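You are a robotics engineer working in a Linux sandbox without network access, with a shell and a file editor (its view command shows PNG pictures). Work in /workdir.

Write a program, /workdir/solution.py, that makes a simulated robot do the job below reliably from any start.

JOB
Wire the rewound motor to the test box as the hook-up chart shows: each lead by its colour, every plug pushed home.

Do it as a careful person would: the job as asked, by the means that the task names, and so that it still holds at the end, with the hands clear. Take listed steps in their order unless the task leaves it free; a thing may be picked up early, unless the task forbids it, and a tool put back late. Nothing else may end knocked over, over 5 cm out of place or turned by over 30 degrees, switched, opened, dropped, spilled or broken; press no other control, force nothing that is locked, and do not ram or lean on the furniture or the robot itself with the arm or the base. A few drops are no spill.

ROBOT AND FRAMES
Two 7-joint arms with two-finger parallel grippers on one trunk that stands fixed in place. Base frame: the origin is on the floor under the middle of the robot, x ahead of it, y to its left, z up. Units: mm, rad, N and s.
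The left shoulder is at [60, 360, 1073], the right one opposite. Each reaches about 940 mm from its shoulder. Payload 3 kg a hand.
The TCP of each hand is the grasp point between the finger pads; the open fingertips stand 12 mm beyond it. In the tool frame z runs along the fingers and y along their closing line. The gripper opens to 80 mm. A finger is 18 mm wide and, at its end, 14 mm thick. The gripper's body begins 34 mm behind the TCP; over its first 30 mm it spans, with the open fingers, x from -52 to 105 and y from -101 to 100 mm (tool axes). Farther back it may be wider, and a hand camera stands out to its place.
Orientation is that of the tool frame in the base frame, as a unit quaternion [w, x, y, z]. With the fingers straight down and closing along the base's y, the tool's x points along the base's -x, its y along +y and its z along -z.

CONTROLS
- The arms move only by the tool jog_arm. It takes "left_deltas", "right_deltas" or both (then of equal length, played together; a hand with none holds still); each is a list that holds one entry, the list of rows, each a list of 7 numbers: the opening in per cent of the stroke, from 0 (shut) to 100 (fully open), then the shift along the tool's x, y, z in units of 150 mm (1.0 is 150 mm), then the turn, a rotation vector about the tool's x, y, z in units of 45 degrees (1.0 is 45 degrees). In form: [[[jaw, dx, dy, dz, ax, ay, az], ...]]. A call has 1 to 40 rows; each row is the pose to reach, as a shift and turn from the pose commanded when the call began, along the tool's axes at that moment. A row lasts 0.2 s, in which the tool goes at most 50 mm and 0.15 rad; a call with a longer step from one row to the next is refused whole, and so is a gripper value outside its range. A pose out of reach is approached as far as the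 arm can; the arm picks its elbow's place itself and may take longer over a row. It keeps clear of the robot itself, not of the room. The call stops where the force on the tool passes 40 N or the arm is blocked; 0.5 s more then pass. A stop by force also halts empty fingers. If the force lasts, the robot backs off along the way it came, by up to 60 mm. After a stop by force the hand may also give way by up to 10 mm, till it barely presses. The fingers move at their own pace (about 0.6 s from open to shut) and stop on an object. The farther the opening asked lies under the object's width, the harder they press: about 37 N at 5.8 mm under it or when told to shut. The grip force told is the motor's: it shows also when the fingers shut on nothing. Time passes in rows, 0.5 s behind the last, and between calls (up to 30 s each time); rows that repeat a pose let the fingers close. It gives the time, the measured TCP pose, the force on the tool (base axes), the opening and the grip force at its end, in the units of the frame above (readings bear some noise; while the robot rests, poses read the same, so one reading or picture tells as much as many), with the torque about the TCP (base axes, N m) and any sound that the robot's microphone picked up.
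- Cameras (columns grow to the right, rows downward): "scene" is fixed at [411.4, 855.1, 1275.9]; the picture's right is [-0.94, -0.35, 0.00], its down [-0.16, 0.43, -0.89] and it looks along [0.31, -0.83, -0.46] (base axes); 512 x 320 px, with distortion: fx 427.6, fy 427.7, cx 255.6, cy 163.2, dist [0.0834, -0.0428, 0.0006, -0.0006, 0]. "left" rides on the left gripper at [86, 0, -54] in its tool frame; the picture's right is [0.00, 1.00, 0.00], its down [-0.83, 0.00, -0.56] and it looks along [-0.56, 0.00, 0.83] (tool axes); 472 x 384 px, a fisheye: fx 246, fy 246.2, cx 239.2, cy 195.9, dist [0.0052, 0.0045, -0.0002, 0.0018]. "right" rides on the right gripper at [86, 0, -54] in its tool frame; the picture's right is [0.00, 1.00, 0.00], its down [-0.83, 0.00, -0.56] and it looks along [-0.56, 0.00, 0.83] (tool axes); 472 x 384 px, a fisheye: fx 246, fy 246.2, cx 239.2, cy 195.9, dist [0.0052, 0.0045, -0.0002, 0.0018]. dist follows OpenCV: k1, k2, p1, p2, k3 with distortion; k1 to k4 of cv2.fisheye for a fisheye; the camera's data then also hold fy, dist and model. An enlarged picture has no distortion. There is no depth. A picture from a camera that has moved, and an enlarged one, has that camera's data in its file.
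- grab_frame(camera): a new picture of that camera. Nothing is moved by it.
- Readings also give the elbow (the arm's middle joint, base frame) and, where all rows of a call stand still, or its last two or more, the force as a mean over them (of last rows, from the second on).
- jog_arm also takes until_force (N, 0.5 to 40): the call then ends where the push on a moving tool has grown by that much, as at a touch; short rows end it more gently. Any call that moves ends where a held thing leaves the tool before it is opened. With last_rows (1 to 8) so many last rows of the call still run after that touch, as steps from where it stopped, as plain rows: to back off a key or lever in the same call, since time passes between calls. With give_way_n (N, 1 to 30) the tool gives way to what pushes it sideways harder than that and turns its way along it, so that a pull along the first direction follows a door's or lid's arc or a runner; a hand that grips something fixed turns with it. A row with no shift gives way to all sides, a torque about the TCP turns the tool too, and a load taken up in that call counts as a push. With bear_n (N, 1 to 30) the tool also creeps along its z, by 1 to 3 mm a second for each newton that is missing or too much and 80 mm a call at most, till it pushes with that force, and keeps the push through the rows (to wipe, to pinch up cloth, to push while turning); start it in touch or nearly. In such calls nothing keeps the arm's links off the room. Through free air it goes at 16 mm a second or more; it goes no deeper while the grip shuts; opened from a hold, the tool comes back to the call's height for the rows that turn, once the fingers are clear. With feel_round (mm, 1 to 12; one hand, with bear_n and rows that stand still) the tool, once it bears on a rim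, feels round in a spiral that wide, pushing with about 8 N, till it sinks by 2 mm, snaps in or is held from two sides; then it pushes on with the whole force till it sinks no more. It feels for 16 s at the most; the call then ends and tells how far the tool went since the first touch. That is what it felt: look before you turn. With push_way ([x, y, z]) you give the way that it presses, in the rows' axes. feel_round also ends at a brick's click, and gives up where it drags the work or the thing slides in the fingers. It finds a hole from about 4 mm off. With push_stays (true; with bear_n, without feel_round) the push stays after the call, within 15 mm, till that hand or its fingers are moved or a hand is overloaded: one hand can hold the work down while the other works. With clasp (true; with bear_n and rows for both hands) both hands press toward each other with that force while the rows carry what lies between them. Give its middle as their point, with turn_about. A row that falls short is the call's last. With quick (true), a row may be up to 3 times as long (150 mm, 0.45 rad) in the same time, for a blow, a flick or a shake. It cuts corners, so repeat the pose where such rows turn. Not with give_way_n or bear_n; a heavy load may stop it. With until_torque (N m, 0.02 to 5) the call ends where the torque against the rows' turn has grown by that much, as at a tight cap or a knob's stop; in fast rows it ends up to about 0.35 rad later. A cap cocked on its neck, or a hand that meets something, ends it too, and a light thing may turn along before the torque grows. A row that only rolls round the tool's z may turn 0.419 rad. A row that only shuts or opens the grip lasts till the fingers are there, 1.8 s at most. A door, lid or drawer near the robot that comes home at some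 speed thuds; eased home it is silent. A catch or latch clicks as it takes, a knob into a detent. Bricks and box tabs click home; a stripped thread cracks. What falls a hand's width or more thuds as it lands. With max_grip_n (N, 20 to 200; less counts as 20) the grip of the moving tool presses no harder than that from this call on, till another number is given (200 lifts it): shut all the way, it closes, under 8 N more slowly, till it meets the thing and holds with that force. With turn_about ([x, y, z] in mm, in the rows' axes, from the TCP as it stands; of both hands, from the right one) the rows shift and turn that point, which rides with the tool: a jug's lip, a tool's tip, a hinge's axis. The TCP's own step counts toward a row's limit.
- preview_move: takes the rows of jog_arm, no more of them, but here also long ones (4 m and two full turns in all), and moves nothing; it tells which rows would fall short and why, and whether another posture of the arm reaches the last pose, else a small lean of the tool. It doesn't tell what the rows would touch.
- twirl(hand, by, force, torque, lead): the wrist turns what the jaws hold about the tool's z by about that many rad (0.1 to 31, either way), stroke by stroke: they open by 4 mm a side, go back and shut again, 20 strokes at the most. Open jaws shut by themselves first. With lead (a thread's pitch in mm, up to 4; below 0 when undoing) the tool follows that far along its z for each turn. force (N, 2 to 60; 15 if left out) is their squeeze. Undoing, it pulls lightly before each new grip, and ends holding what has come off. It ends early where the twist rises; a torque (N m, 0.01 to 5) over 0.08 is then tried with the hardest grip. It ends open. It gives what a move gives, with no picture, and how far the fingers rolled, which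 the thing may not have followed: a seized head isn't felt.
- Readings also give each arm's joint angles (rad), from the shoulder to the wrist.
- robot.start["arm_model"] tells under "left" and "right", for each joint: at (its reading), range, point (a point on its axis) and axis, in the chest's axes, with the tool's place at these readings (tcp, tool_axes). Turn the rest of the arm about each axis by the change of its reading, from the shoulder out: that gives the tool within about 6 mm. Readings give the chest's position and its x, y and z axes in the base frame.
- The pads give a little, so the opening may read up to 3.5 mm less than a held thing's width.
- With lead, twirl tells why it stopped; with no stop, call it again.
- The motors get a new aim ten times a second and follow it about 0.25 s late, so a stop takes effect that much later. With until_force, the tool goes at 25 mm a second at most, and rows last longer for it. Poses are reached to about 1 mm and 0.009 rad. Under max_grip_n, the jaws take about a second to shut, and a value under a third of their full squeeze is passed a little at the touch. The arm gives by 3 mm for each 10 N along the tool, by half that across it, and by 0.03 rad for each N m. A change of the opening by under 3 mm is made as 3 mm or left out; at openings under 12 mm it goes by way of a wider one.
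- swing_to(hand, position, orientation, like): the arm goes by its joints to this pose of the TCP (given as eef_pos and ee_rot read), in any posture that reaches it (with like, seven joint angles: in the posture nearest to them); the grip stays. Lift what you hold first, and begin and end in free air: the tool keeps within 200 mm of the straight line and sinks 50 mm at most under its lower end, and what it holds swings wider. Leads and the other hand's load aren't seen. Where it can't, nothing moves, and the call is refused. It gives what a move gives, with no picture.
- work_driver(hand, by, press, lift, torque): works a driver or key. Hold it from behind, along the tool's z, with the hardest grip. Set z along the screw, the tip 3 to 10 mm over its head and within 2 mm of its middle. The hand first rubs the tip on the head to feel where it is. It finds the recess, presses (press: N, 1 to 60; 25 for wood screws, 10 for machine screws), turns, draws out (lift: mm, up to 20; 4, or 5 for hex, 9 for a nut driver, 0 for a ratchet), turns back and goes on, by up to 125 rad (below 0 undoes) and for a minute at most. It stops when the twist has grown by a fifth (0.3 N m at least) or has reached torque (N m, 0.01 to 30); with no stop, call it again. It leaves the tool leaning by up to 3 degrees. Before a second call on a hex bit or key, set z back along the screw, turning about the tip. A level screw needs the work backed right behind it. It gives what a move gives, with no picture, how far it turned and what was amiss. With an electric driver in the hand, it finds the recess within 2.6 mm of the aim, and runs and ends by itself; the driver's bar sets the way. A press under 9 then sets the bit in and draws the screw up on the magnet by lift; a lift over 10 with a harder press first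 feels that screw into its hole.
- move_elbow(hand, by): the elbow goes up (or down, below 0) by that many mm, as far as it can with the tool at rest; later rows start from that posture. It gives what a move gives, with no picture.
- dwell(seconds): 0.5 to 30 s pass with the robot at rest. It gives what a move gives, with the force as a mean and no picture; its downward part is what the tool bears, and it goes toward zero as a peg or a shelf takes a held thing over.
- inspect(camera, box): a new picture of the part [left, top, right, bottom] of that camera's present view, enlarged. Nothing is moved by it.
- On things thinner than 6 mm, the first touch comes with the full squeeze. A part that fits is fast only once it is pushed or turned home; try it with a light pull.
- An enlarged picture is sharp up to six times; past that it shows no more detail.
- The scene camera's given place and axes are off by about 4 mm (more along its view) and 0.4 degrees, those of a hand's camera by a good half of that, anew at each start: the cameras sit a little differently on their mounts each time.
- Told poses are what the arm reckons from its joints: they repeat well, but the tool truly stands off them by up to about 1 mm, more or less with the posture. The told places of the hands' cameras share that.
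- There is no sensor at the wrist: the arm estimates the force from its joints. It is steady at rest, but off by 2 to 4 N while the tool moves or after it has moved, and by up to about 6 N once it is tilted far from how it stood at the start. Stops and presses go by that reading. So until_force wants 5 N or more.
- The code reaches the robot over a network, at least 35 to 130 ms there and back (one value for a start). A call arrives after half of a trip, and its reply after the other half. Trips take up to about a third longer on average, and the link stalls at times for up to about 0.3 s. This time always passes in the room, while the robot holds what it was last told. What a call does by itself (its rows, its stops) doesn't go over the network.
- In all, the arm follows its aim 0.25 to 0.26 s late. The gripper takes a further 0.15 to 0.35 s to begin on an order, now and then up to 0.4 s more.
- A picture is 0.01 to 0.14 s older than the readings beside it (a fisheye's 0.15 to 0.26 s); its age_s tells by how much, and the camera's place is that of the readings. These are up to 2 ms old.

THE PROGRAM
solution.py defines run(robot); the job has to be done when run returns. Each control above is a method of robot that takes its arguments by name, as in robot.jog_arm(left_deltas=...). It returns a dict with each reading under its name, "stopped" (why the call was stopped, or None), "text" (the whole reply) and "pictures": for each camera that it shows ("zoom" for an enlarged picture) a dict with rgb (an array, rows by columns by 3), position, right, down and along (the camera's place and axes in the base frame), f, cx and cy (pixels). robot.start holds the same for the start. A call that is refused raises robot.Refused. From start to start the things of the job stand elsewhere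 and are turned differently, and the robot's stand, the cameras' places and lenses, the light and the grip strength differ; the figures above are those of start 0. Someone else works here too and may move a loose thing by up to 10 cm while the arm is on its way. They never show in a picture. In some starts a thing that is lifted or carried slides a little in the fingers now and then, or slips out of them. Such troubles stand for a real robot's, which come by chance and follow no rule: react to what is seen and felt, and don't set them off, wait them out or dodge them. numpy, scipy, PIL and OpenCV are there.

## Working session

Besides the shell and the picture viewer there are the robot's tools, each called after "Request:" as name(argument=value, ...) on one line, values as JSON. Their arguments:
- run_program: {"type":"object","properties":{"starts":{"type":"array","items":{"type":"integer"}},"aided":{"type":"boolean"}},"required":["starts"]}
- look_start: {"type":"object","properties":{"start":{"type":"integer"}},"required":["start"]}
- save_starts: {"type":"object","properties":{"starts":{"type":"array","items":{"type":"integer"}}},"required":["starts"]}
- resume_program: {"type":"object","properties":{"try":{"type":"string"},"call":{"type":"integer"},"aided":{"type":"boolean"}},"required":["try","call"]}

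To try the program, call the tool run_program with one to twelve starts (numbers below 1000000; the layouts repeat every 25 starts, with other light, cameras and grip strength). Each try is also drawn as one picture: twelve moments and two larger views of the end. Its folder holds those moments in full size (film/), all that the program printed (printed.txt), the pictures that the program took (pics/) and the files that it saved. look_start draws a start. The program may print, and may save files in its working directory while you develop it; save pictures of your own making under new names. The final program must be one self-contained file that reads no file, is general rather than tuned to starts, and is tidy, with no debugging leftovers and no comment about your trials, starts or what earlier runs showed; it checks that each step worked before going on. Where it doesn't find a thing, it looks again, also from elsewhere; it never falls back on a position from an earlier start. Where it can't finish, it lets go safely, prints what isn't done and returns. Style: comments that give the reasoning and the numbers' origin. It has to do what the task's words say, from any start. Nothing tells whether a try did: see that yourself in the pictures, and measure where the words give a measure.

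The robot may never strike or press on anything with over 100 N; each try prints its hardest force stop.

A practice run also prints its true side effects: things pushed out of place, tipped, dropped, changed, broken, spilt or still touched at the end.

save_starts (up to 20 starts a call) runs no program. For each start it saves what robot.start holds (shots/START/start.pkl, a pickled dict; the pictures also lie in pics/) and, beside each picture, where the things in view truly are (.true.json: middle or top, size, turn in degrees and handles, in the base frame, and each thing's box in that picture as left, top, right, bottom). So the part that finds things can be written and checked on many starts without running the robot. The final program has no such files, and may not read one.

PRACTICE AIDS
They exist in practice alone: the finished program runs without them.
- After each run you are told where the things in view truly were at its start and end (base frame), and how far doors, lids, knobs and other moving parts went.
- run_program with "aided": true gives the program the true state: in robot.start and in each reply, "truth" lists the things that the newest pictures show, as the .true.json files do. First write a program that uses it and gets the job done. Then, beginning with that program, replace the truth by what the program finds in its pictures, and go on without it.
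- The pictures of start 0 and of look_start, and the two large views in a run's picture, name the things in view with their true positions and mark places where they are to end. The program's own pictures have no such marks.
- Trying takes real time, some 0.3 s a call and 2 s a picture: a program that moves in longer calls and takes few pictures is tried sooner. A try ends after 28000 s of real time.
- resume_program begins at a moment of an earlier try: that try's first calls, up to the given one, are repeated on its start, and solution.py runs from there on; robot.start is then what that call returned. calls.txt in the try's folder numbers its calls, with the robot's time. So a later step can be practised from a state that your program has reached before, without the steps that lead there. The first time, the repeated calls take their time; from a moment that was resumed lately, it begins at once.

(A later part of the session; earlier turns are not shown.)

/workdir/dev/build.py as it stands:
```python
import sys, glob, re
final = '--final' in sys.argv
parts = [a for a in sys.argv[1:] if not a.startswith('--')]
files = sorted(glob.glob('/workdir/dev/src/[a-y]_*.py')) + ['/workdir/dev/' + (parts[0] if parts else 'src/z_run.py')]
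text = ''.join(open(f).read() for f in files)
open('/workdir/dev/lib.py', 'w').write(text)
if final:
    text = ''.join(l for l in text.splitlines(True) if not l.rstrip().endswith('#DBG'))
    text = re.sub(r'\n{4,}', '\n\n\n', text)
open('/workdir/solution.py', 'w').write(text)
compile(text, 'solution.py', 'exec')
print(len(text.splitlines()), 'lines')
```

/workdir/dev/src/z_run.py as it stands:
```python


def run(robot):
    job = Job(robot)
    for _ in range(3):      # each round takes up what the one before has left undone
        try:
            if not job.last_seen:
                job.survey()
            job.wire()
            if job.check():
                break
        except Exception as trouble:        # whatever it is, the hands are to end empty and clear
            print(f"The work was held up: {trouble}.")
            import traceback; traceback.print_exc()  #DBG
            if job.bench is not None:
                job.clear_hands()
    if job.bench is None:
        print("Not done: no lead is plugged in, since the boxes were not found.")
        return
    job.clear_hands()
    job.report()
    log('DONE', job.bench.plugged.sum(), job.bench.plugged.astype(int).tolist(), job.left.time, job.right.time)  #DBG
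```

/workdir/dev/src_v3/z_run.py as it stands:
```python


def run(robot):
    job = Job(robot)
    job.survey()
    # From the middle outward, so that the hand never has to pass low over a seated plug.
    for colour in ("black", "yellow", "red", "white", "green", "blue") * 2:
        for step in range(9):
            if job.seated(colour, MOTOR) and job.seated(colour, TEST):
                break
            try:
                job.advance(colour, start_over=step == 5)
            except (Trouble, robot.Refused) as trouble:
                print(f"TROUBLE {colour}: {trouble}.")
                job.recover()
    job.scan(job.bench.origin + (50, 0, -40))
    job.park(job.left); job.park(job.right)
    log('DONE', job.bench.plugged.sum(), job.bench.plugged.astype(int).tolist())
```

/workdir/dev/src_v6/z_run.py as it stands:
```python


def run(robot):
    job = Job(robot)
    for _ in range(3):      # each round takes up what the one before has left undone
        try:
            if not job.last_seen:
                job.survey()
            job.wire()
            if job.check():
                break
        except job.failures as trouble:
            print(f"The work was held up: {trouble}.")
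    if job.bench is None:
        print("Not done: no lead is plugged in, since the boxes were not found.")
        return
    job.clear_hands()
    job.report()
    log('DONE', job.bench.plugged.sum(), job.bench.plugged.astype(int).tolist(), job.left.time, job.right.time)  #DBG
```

Request:
resume_program(try="038_start59", call=1)

```text
start 59: the program ran to its end; ended at 50 s after 28 calls; force stops 0; side effects: none; picture: runs/044_start59/film.png
truly, at the start (base frame, mm): red test lead middle [693.0, 185.0, 722.0]; red plug middle [622.0, 106.0, 726.0], turned 2.0 degrees; red plug middle [660.0, 85.0, 726.0], turned 123.0 degrees; blue test lead middle [666.0, -407.0, 723.0]; blue plug middle [617.0, -314.0, 726.0], turned -175.0 degrees; blue plug middle [659.0, -302.0, 726.0], turned 127.0 degrees; yellow test lead middle [759.0, 246.0, 724.0]; yellow plug middle [732.0, 145.0, 726.0], turned -15.0 degrees; yellow plug middle [775.0, 141.0, 726.0], turned 1.0 degrees; black test lead middle [749.0, -403.0, 723.0]; black plug middle [735.0, -299.0, 726.0], turned 165.0 degrees; black plug middle [778.0, -302.0, 726.0], turned 5.0 degrees; green test lead middle [827.0, 213.0, 722.0]; green plug middle [828.0, 107.0, 726.0], turned 20.0 degrees; green plug middle [871.0, 118.0, 726.0], turned -178.0 degrees; white test lead middle [825.0, -411.0, 723.0]
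truly, at the end (base frame, mm): red test lead middle [693.0, 185.0, 722.0]; red plug middle [622.0, 106.0, 726.0], turned 2.0 degrees; red plug middle [660.0, 85.0, 726.0], turned 123.0 degrees; blue test lead middle [666.0, -407.0, 723.0]; blue plug middle [617.0, -314.0, 726.0], turned -175.0 degrees; blue plug middle [659.0, -302.0, 726.0], turned 127.0 degrees; yellow test lead middle [759.0, 246.0, 724.0]; yellow plug middle [732.0, 145.0, 726.0], turned -15.0 degrees; yellow plug middle [775.0, 141.0, 726.0], turned 1.0 degrees; black test lead middle [749.0, -403.0, 723.0]; black plug middle [735.0, -299.0, 726.0], turned 165.0 degrees; black plug middle [778.0, -302.0, 726.0], turned 5.0 degrees; green test lead middle [827.0, 213.0, 722.0]; green plug middle [828.0, 107.0, 726.0], turned 20.0 degrees; green plug middle [871.0, 118.0, 726.0], turned -178.0 degrees; white test lead middle [825.0, -411.0, 723.0]
   picture 1 right t 3.9
grid 0.96 0.95 1.0 0.2
   stopped right [671.4 -99.4 772.2] stopped in row 6 (right hand): the force on the tool changed by as much as was asked; the commanded pose now lies on the row's line, as far along as the tool got [ 0.6 -1.   1.1]
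touch 758.6 seen [693.81 -98.9  761.04]
   picture 2 left t 20.7
   picture 3 left t 25.2
   picture 4 left t 27.0
survey yellow [<yellow [735.3 150.4 724.6] yaw -96 dip -0 s 0.92>, <yellow [777.1 146.8 724.6] yaw -90 dip -0 s 0.88>]
survey blue []
survey black []
survey green [<green [830.4 112.2 724.6] yaw -76 dip -0 s 0.82>, <green [873.  123.3 724.6] yaw -74 dip -0 s 0.81>]
survey white []
survey red [<red [627.3 110.6 724.6] yaw -120 dip -0 s 0.97>, <red [665.6  89.4 724.6] yaw -119 dip -0 s 0.96>]
   picture 5 right t 40.4
   picture 6 right t 42.1
survey black [<black [ 732.4 -299.1  724.6] yaw 86 dip -0 s 0.76>]
survey white [<white [ 819.6 -306.5  724.6] yaw 80 dip -0 s 0.92>, <white [ 863.3 -313.8  724.6] yaw 79 dip -0 s 0.90>]
survey blue [<blue [ 614.4 -314.9  724.6] yaw 107 dip -0 s 0.97>, <blue [ 657.2 -302.7  724.6] yaw 105 dip -0 s 0.95>]
   picture 7 right t 48.2
   picture 8 right t 50.0
check [1. 1. 1. 1. 1. 1. 1. 1. 1. 1. 1. 1.] [1. 1. 1. 1. 1. 1. 1. 1. 1. 1. 1. 1.] [0, 0]
```

```bash
cd /workdir/dev && python3 build.py && wc -l /workdir/solution.py src/*.py && ls /workdir && ls /workdir/* | head -80
```

```text
1607 lines
  1607 /workdir/solution.py
   214 src/a_geo.py
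   226 src/b_arm.py
   140 src/c_bench.py
   153 src/d_plugs.py
    85 src/e_fine.py
    65 src/f_grips.py
   269 src/g_insert.py
   433 src/h_job.py
    22 src/z_run.py
  3214 total
dev
pics
runs
shots
solution.py
start0
/workdir/solution.py

/workdir/dev:
base.py
build.py
cam.py
dv.py
e1.py
e10.py
e11.py
e12.py
e13.py
e14.py
e2.py
e3.py
e4.py
e5.py
e6.py
e7.py
e8.py
e9.py
ed.py
f_job_old.py
held_cases.pkl
kin.py
lg.sh
lg2.sh
lib.py
m1.png
m2.png
m3.png
mont.py
p1.py
p2.py
p3.py
p4.py
p5.py
p6.py
sh.py
show.py
spy.py
src
src_v1
src_v2
src_v3
src_v4
src_v5
src_v6
t1.py
t10.py
t11.py
t12.py
t13.py
t14.py
t15.py
t16.py
t17.py
t18.py
t2.py
t20.py
t21.py
t22.py
t23.py
t24.py
t25.py
t3.py
t4.py
t5.py
t6.py
t7.py
t8.py
t9.py

/workdir/pics:

/workdir/runs:
003_start0
004_start0
005_start0
006_start0
```

```bash
cd /workdir/dev && cat src/a_geo.py src/b_arm.py
```

```text
"""Wires the motor's terminal box to the test box with six coloured leads, as the hook-up chart shows.

The hand cameras find the twelve sockets and the loose plugs. Of each lead, one plug is taken off the table,
carried so that the other comes to lie in the open, and pushed into the motor's box; then the other goes
into the test box. A plug counts as home once it is heard to snap, and the sockets are looked over at the end.
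Whenever a step fails, what is held is put down, and the work goes on from a fresh look.

Units are mm, N and degrees (rad for joints and rotation vectors), in the base frame unless told otherwise.
The sizes of the boxes, the motor and the plugs are as measured in pictures; where they are is found each time.
"""
import cv2
import numpy as np
from scipy import ndimage
from scipy.spatial.transform import Rotation
import pickle, time  #DBG
np.set_printoptions(precision=2, suppress=True, linewidth=200)  #DBG

X, Y, Z = np.eye(3)


# ---------------------------------------------------------------- geometry

def norm(v):
    return np.linalg.norm(v, axis=-1)


def unit(v):
    v = np.asarray(v, float)
    return v / (norm(v)[..., None] + 1e-12)


def level(v):
    """The horizontal part of a vector."""
    return np.asarray(v, float) * (1, 1, 0)


def heading(degrees):
    a = np.radians(degrees)
    return np.stack([np.cos(a), np.sin(a), np.zeros_like(a)], -1)


def turn(axis, degrees):
    return Rotation.from_rotvec(unit(axis) * np.radians(degrees)).as_matrix()


def rotvec(R):
    return Rotation.from_matrix(R).as_rotvec()


def frame(z, x):
    """The tool frame whose fingers point along z, with the camera on the side of x."""
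    z = unit(z)
    x = unit(x - z * (x @ z))
    return np.column_stack([x, np.cross(z, x), z])


def ramp(value, zero, one):
    return np.clip((value - zero) / (one - zero), 0, 1)


# ---------------------------------------------------------------- the hand's shape (tool frame)

# From the robot's description; the boxes round the hand's parts are sized from pictures of it.
CAMERA = np.array([86.0, 0, -54])
CAMERA_AXES = np.array([[0, 1, 0], [-0.83, 0, -0.56], [-0.56, 0, 0.83]])     # right, down, along
FINGERTIP = 12.5


def block(x, y, z):
    """Points on the surface of a box, 11 mm apart at most, so that no plug slips between them."""
    lines = [np.linspace(a, b, int(np.ceil(abs(b - a) / 11)) + 1) for a, b in (x, y, z)]
    points = np.stack(np.meshgrid(*lines, indexing="ij"), -1)
    shell = np.ones(points.shape[:3], bool)
    shell[1:-1, 1:-1, 1:-1] = False
    return points[shell]


FINGER = block((-9, 9), (0, 14), (-34, FINGERTIP))
FINGER[:, 1] *= 1 + 0.8 * ramp(FINGER[:, 2], 0, -25)        # 14 mm thick at its end, 25 at its root
RIGID_PARTS = [block((-21, 21), (-101, 101), (-56, -34)),                       # palm
               block((-30, 30), (-101, 101), (-105, -67)),                      # body
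               block((-42, 42), (-42, 42), (-160, -116)),                       # wrist
               block((-52, -28), (-18, 18), (-80, -44)),                        # the camera's counterweight
               block((30, 75), (-5, 5), (-88, -78)),                            # its bracket
               CAMERA + block((-14, 14), (-10, 12), (-23, 0)) @ CAMERA_AXES]    # the camera


def hand_parts(opening):
    """The two fingers, then the rest of the hand."""
    finger = FINGER + (0, opening / 2, 0)
    return [finger, finger * (1, -1, 1), *RIGID_PARTS]


# ---------------------------------------------------------------- pictures

# Colours as read from pictures, in the plane of log red/green and log blue/green, where grey lies at the origin.
WOOD = (0.25, -0.29)
# A lead's direction in that plane, and the strength of a pixel that is half lead and half background.
HUES = {"red": (-6, 0.45), "yellow": (-83, 0.64), "green": (-143, 0.28), "blue": (129, 0.24)}


class View:
    """A picture of a hand camera (fisheye) or an enlarged part of it (pinhole)."""

    def __init__(self, pic, p, R, width):
        self.p, self.R, self.width = p, R, width        # how its hand stood
        self.pic = pic  #DBG
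        self.rgb = np.ascontiguousarray(pic["rgb"])
        self.eye = np.array(pic["position"], float)
        # The axes are told with few digits; the nearest true rotation is better than they are.
        u, _, vt = np.linalg.svd(np.array([pic["right"], pic["down"], pic["along"]], float))
        self.axes = u @ vt
        self.focal = np.array([pic["f"], pic.get("fy", pic["f"])])
        self.centre = np.array([pic["cx"], pic["cy"]])
        self.fisheye = pic["dist"] if pic.get("model") == "fisheye" else None
        self.tones, self.maps, self.bench = None, {}, None

    def project(self, points):
        c = (np.asarray(points, float) - self.eye) @ self.axes.T
        if self.fisheye is None:
            scale = 1 / np.maximum(c[..., 2], 1e-3)
        else:
            r = norm(c[..., :2]) + 1e-9
            t = np.arctan2(r, c[..., 2])
            scale = t * np.polyval([*self.fisheye[::-1], 1], t * t) / r
        return c[..., :2] * scale[..., None] * self.focal + self.centre

    def ray(self, pixel):
        a = (np.asarray(pixel, float) - self.centre) / self.focal
        if self.fisheye is None:
            return unit(np.concatenate([a, np.ones_like(a[..., :1])], -1)) @ self.axes
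        t = r = norm(a)[..., None] + 1e-9
        for _ in range(5):
            t = r / np.polyval([*self.fisheye[::-1], 1], t * t)
        return np.concatenate([np.sin(t) * a / r, np.cos(t)], -1) @ self.axes

    def on_plane(self, pixel, z):
        d = self.ray(pixel)
        return self.eye + d * (z - self.eye[2]) / np.minimum(d[..., 2:], -1e-3)

    def sample(self, image, points):
        """Values of an image of this view at points in space; 0 outside it."""
        return sample(image, self.project(points))

    def colours(self):
        """Log brightness and chroma (log red/green, log blue/green), freed of exposure and colour cast."""
        if self.tones is None:
            c = np.log(cv2.GaussianBlur(self.rgb.astype(np.float32), (0, 0), 0.7) + 8)      # 8 tames the grain in the dark
            light, chroma = c.mean(-1), c[..., [0, 2]] - c[..., [1]]
            # The bench's wood fills most of a picture that looks down, and serves as the reference;
            # the beige floor, which shows in front of the bench, is left out.
            pixels = np.stack(np.meshgrid(*(np.arange(0, n, 4) for n in light.shape[::-1])), -1)
            on_bench = self.on_plane(pixels, self.bench.table)[..., 0] > self.bench.origin[0] - 130
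            some, wood = chroma[::4, ::4][on_bench], np.array(WOOD)
            for reach in (0.25, 0.15, 0.1):
                near = some[norm(some - wood) < reach]
                wood = np.median(near, 0) if len(near) else wood
            # Brightness is taken against the wood close by, since the arm casts shadows.
            weight = (norm(chroma - wood) < 0.1).astype(np.float32) + 1e-4
            around = cv2.blur(light * weight, (91, 91)) / cv2.blur(weight, (91, 91))
            self.tones = np.dstack([light - around, chroma - wood + WOOD]).astype(np.float32)
        return self.tones

    def likeness(self, colour):
        """For each pixel, from 0 to 1, how well it fits a lead of this colour."""
        if colour not in self.maps:
            light, a, b = np.moveaxis(self.colours(), -1, 0)
            if colour in HUES:
                (cos, sin, _), half = heading(HUES[colour][0]), HUES[colour][1]
                fit = ramp(a * cos + b * sin - np.abs(b * cos - a * sin), half - 0.12, half + 0.12)
            else:       # black and white are greys, darker and lighter than the wood
                shade = ramp(light, 0.15, -0.1) if colour == "black" else ramp(light, 0.12, 0.36)
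                # Along the edge of a blue thing, blue and brown mix to grey.
                fit = ramp(np.hypot(a, b), 0.29, 0.17) * shade * (1 - cv2.dilate(self.likeness("blue"), np.ones((7, 7))))
                fit = fit * self.outside(self.bench.solids, 7)       # the boxes and the motor are grey too
            own = [self.p + part @ self.R.T for part in hand_parts(self.width)[:3]]
            self.maps[colour] = (fit * self.outside(own, 9)).astype(np.float32)
        return self.maps[colour]

    def softened(self, colour, distance):
        """The likeness blurred by about 1 mm at that distance, so that a fit has one top and no plateau."""
        key = colour, max(round(0.9 * self.focal[0] / distance), 1)
        if key not in self.maps:
            # Close up, the gloss on a plug is a stripe of another colour, up to 4 mm wide; it is filled in.
            whole = cv2.morphologyEx(self.likeness(colour), cv2.MORPH_CLOSE, np.ones((5 * key[1] - 4,) * 2))
            self.maps[key] = cv2.GaussianBlur(whole, (0, 0), key[1] - 0.3)
        return self.maps[key]

    def outside(self, solids, margin):
        """1 outside the outlines of convex solids, each given as points."""
        mask = np.ones(self.rgb.shape[:2], np.uint8)
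        for points in solids:
            points = points[unit(points - self.eye) @ self.axes[2] > 0.2]
            if len(points) > 2:
                cv2.fillConvexPoly(mask, cv2.convexHull(self.project(points).astype(np.int32)), 0)
        return cv2.erode(mask, np.ones((margin, margin)))


def sample(image, pixels):
    flat = pixels.reshape(-1, 2).astype(np.float32)
    # cv2.remap takes maps of under 32768 columns, so the list is folded.
    folded = np.resize(flat, (len(flat) // 4096 + 1, min(len(flat), 4096), 2))
    out = cv2.remap(image, folded, None, cv2.INTER_LINEAR)
    return out.reshape(-1, *image.shape[2:])[:len(flat)].reshape(pixels.shape[:-1] + image.shape[2:])


def grid(x0, x1, y0, y1, z, step):
    """Points of a horizontal plane, indexed [x, y]."""
    gx, gy = np.meshgrid(np.arange(x0, x1, step), np.arange(y0, y1, step), indexing="ij")
    return np.stack([gx, gy, np.full(gx.shape, float(z))], -1)


def log(*a):  #DBG
    print(*[round(x, 2) if isinstance(x, (float, np.floating)) else x for x in a], flush=True)  #DBG


# ---------------------------------------------------------------- the arms

LOOP_HEIGHT = 170.0     # above the table: the cable of a lead that is plugged in stands no higher


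class Trouble(Exception):
    """A step did not work; the job looks afresh and goes on from what it sees."""


class Kinematics:
    """Forward and inverse kinematics of one arm, from the model that the robot gives."""

    def __init__(self, start, side):
        model, chest = start["arm_model"][side], np.array(start["chest position"])
        self.zero, self.limits = np.array(model["at"]), np.array(model["range"])
        self.points, self.axes = np.array(model["point"]) + chest, unit(model["axis"])
        self.tcp, self.R = np.array(model["tcp"]) + chest, np.array(model["tool_axes"]).T
        self.shoulder = self.points[1]
        self.cross = [np.cross(np.eye(3), a) for a in self.axes]

    def forward(self, q):
        """TCP, tool frame, and each joint's point and axis, for a list of postures."""
        R, t = np.tile(np.eye(3), (len(q), 1, 1)), np.zeros((len(q), 3))
        points, axes = [], []
        for i, K in enumerate(self.cross):
            points.append(R @ self.points[i] + t)
            axes.append(R @ self.axes[i])
            a = (q[:, i] - self.zero[i])[:, None, None]
            R = R @ (np.eye(3) + np.sin(a) * K + (1 - np.cos(a)) * (K @ K))
            t = points[-1] - R @ self.points[i]
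        return R @ self.tcp + t, R @ self.R, np.stack(points, 1), np.stack(axes, 1)

    def inverse(self, p, R, seeds, rounds=50):
        """Damped least squares from each seed; gives the postures and which of them get there."""
        q = np.array(seeds, float)
        for _ in range(rounds):
            at, Rt, points, axes = self.forward(q)
            miss = np.hstack([(p - at) / 300, rotvec(R @ Rt.transpose(0, 2, 1))])       # 300 mm weigh as much as 1 rad
            Jt = np.concatenate([np.cross(axes, at[:, None] - points) / 300, axes], 2)
            step = (Jt @ np.linalg.solve(Jt.transpose(0, 2, 1) @ Jt + 2e-3 * np.eye(6), miss[..., None]))[..., 0]
            step *= np.minimum(1, 0.4 / (np.abs(step).max(1, keepdims=True) + 1e-9))
            q = np.clip(q + step, self.limits[:, 0] + 0.06, self.limits[:, 1] - 0.06)
        return q, norm(miss) < 1e-3


class Hand:
    """One arm with its gripper and camera."""

    def __init__(self, robot, side):
        self.robot, self.side = robot, side
        self.sign = 1 if side == "left" else -1
        self.kin = Kinematics(robot.start, side)
        self.heard = ""
        self.read(robot.start)
        self.last_grip = self.q         # a posture that is known to work, for the way back
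        # Rows count from the commanded pose. The measured one scatters round it by 0.5 mm,
        # too much for a pin's hole, so the commanded pose is kept here.
        self.aim, self.aim_R, self.jaw = self.p, self.R, min(self.width, 80.0)
        self.bench = None

    def read(self, reply):
        w, x, y, z = reply[self.side + "_ee_rot"]
        self.p, self.R = np.array(reply[self.side + "_eef_pos"]), Rotation.from_quat([x, y, z, w]).as_matrix()
        self.q = np.array(reply[self.side + "_joint angles"])
        self.force = np.array(reply[self.side + "_force"])
        self.width = reply[self.side + "_grip_width"]
        self.stopped = reply["stopped"]
        self.listen(reply)
        self.time = reply["time_s"]  #DBG
        if self.stopped:  #DBG
            log("   stopped", self.side, self.p, self.stopped, self.force)  #DBG

    def listen(self, reply):
        """A plug snaps as it goes home and pops as it comes out."""
        self.heard += "".join(line for line in reply["text"].splitlines() if line.startswith("heard"))
        for line in reply["text"].split("\n"):  #DBG
            if line.startswith("heard"): log("   ", line)  #DBG

    def rows(self, poses, jaw=None, pressing=False, **options):
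        """One jog_arm call through poses (TCP, frame) given in the base frame."""
        if jaw is not None:
            self.jaw = jaw
        # A row's units: per cent of the 80 mm stroke, 150 mm, 45 degrees.
        rows = [[self.jaw / 0.8, *(self.aim_R.T @ (p - self.aim) / 150), *(rotvec(self.aim_R.T @ R) / (np.pi / 4))]
                for p, R in poses]
        self.read(self.robot.jog_arm(**{self.side + "_deltas": [np.array(rows).tolist()]}, **options))
        self.aim, self.aim_R = poses[-1]
        # Poses are reached to 1 mm and 0.009 rad; an arm that is farther off has fallen short, or is yielding to a push.
        astray = norm(self.p - self.aim) > 1.5 or norm(rotvec(self.R.T @ self.aim_R)) > 0.015
        if self.stopped or (astray and not pressing):
            self.aim, self.aim_R = self.p, self.R

    def line(self, p=None, R=None, step=30.0, hold=0, **options):
        """A straight move in rows of `step` mm and 0.12 rad at most (50 and 0.15 are allowed); tells if it ran to its end."""
        p = self.aim if p is None else np.asarray(p, float)
        R = self.aim_R if R is None else R
        p0, R0, w = self.aim, self.aim_R, rotvec(self.aim_R.T @ R)
        n = int(max(1, np.ceil(norm(p - p0) / step), np.ceil(norm(w) / 0.12)))
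        poses = [(p0 + (p - p0) * s, R0 @ Rotation.from_rotvec(w * s).as_matrix()) for s in np.arange(1, n + 1) / n]
        poses += poses[-1:] * hold
        for i in range(0, len(poses), 40):
            self.rows(poses[i:i + 40], **options)
            if self.stopped:
                return False
        return True

    def grip(self, jaw):
        """Opens or shuts the fingers to `jaw` mm; the call lasts till they are there."""
        self.line(jaw=jaw, hold=2, pressing=True)
        self.last_grip = self.q

    def swing(self, p, R, q):
        """A move by the joints, to the posture nearest to q; tells if the robot found a way."""
        x, y, z, w = Rotation.from_matrix(R).as_quat().tolist()
        try:
            self.read(self.robot.swing_to(hand=self.side, position=p.tolist(), orientation=[w, x, y, z], like=q.tolist()))
        except self.robot.Refused as refusal:  #DBG
            log("   swing refused", refusal, p, q, self.q)  #DBG
            return False  #DBG
        except self.robot.Refused:
            return False
        self.aim, self.aim_R = self.p, self.R
        if self.stopped:
            raise Trouble(f"the {self.side} arm was stopped on its way")
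        return True

    def posture(self, p, R, spare=10, roll=np.inf):
        """Easy joint angles for a pose, with `spare` mm of reach left and the last joint under `roll`; or None."""
        out = p - self.kin.shoulder
        if norm(out) > 945:         # the arm reaches about 940 mm
            return None
        # Both arms count their first joint inward. The elbow may swing aside, the wrist may be flipped.
        inward = -self.sign * np.arctan2(out[1], out[0])
        seeds = [(inward + swivel, 0.7, -swivel, 1.5, flip, 0.8, last) for last in (-3, -1.4, 0, 1.6)
                 for flip, swivel in ((0, 0), (0.7, 0.8), (-0.7, -0.8), (-1.1, 0.3), (-2.1, 0.4), (2.1, -0.4))]
        q, ok = self.kin.inverse(p + spare * unit(out), R, [self.q, self.last_grip, *seeds])
        q, ok = self.kin.inverse(p, R, q[ok], 12) if ok.any() else (q, ok)
        if not ok.any():
            return None
        q = q[ok]
        joints = self.kin.forward(q)[2]
        links = np.stack([joints[:, 3], (joints[:, 3] + joints[:, 5]) / 2, joints[:, 5], joints[:, 6]], 1)
        # 55 mm is the forearm's half thickness, and a little more.
        free = (self.bench.clearance(links).min(1) > 55) & (links[..., 2].min(1) > self.bench.table + 55) & (q[:, 6] < roll)
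        cost = 0.25 * norm(q - self.q) + self.strain(q)
        return q[free][cost[free].argmin()] if free.any() else None

    def strain(self, q):
        """How awkward postures are: the elbow swung aside, the wrist twisted, a joint near its stop."""
        room = np.minimum(q - self.kin.limits[:, 0], self.kin.limits[:, 1] - q).min(-1)
        return np.abs(q[..., 2]) + 0.8 * np.abs(q[..., 4]) + 2 * ramp(room, 0.25, 0)

    def rise(self, height):
        """Lifts the TCP to a height; gently while a cable may lie over the hand, or a held lead may catch on one."""
        for escape in (-X, self.sign * Y, -X):
            # From 380 mm up, a held lead hangs clear of the table and the boxes.
            gentle = min(height, self.bench.table + (LOOP_HEIGHT if self.jaw else 380)) - self.aim[2]
            if gentle < 3 or self.line(self.aim + gentle * Z, step=5, until_force=12):
                if height < self.aim[2] + 3 or self.line(level(self.aim) + height * Z):
                    return
            if "left the tool" in self.stopped:
                raise Trouble("the plug has slipped out of the fingers")
            self.line(self.aim + 40 * escape - 8 * Z, step=5, until_force=12)
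        raise Trouble(f"the {self.side} hand is caught")

    def travel(self, p, R, over, roll=np.inf):
        """Goes up till the hand is `over` mm above the table, across, and down to the pose."""
        def lifted(point, R):
            drop = (np.vstack(hand_parts(self.jaw)) @ R[2]).min()
            return level(point) + Z * max(point[2], self.bench.table + over - drop)

        self.rise(lifted(self.aim, self.aim_R)[2])
        for end in np.linspace(lifted(p, R), p, 4):
            goal = self.posture(end, R, 0, roll)
            if goal is not None:
                break
        else:
            raise Trouble("no posture reaches the place")
        # Left to itself the arm runs into its joints' stops in a large turn, and one long swing
        # strays too far. So the joints' way is cut into pieces, each put back on the straight line;
        # nearer to the robot where the fingers point at it, or the wrist would meet the chart.
        start, first = self.p, self.q
        n = int(np.ceil(np.abs(goal - first).max() / 0.9))
        for s in np.arange(1, n) / n:
            q = first[None] + s * (goal - first)
            between = self.kin.forward(q)[1][0]
            at = lifted(start + s * (end - start), between) + 200 * min(between[0, 2], 0) * X
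            q = self.kin.inverse(at, between, q)[0]
            at, between = self.kin.forward(q)[:2]
            self.swing(at[0], between[0], q[0])
        if not self.swing(end, R, goal) and np.abs(goal - self.q).max() < 1.2:
            self.line(end, R)
        there = norm(self.p - end) < 8 and norm(rotvec(self.R.T @ R)) < 0.15
        if there and norm(end - p) > 1:
            self.line(p, R)
        if not there or self.stopped or norm(self.p - p) > 8:
            raise Trouble(f"the {self.side} hand did not get there")

    def look(self, box=None):
        """A picture from the hand's camera, or an enlarged one of the part `box` of it."""
        if box is None:
            reply = self.robot.grab_frame(camera=self.side)
        else:
            reply = self.robot.inspect(camera=self.side, box=[int(v) for v in box])
        self.listen(reply)
        view = View(reply["pictures"][self.side if box is None else "zoom"], self.p, self.R, self.width)
        view.bench = self.bench
        Hand.count = getattr(Hand, "count", 0) + 1  #DBG
        log("   picture", Hand.count, self.side, "t", self.time)  #DBG
        pickle.dump(dict(pic=view.pic, p=self.p, R=self.R, width=self.width, side=self.side, bench=self.bench and (self.bench.origin, self.bench.R, self.bench.plugged)), open(f"v{Hand.count:03d}.pkl", "wb"))  #DBG
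        return view

    def zoom(self, points, margin):
        """An enlarged picture of points in the room."""
        return self.look(box_round((np.reshape(points, (-1, 3)) - self.p) @ self.R, margin))


def box_round(points, margin):
    """The smallest square of a hand's picture that holds the points (tool frame), plus `margin` pixels."""
    c = (points - CAMERA) @ CAMERA_AXES.T
    uv = unit(c[:, :2]) * np.arctan2(norm(c[:, :2]), c[:, 2])[:, None] * 246 + (239, 196)       # the lens, roughly
    half = np.clip(np.ptp(uv, axis=0).max() / 2 + margin, 39, 150)      # sharp up to six times
    middle = np.clip((uv.max(0) + uv.min(0)) / 2, half, np.array([472, 384]) - half)
    return *(middle - half), *(middle + half)
```

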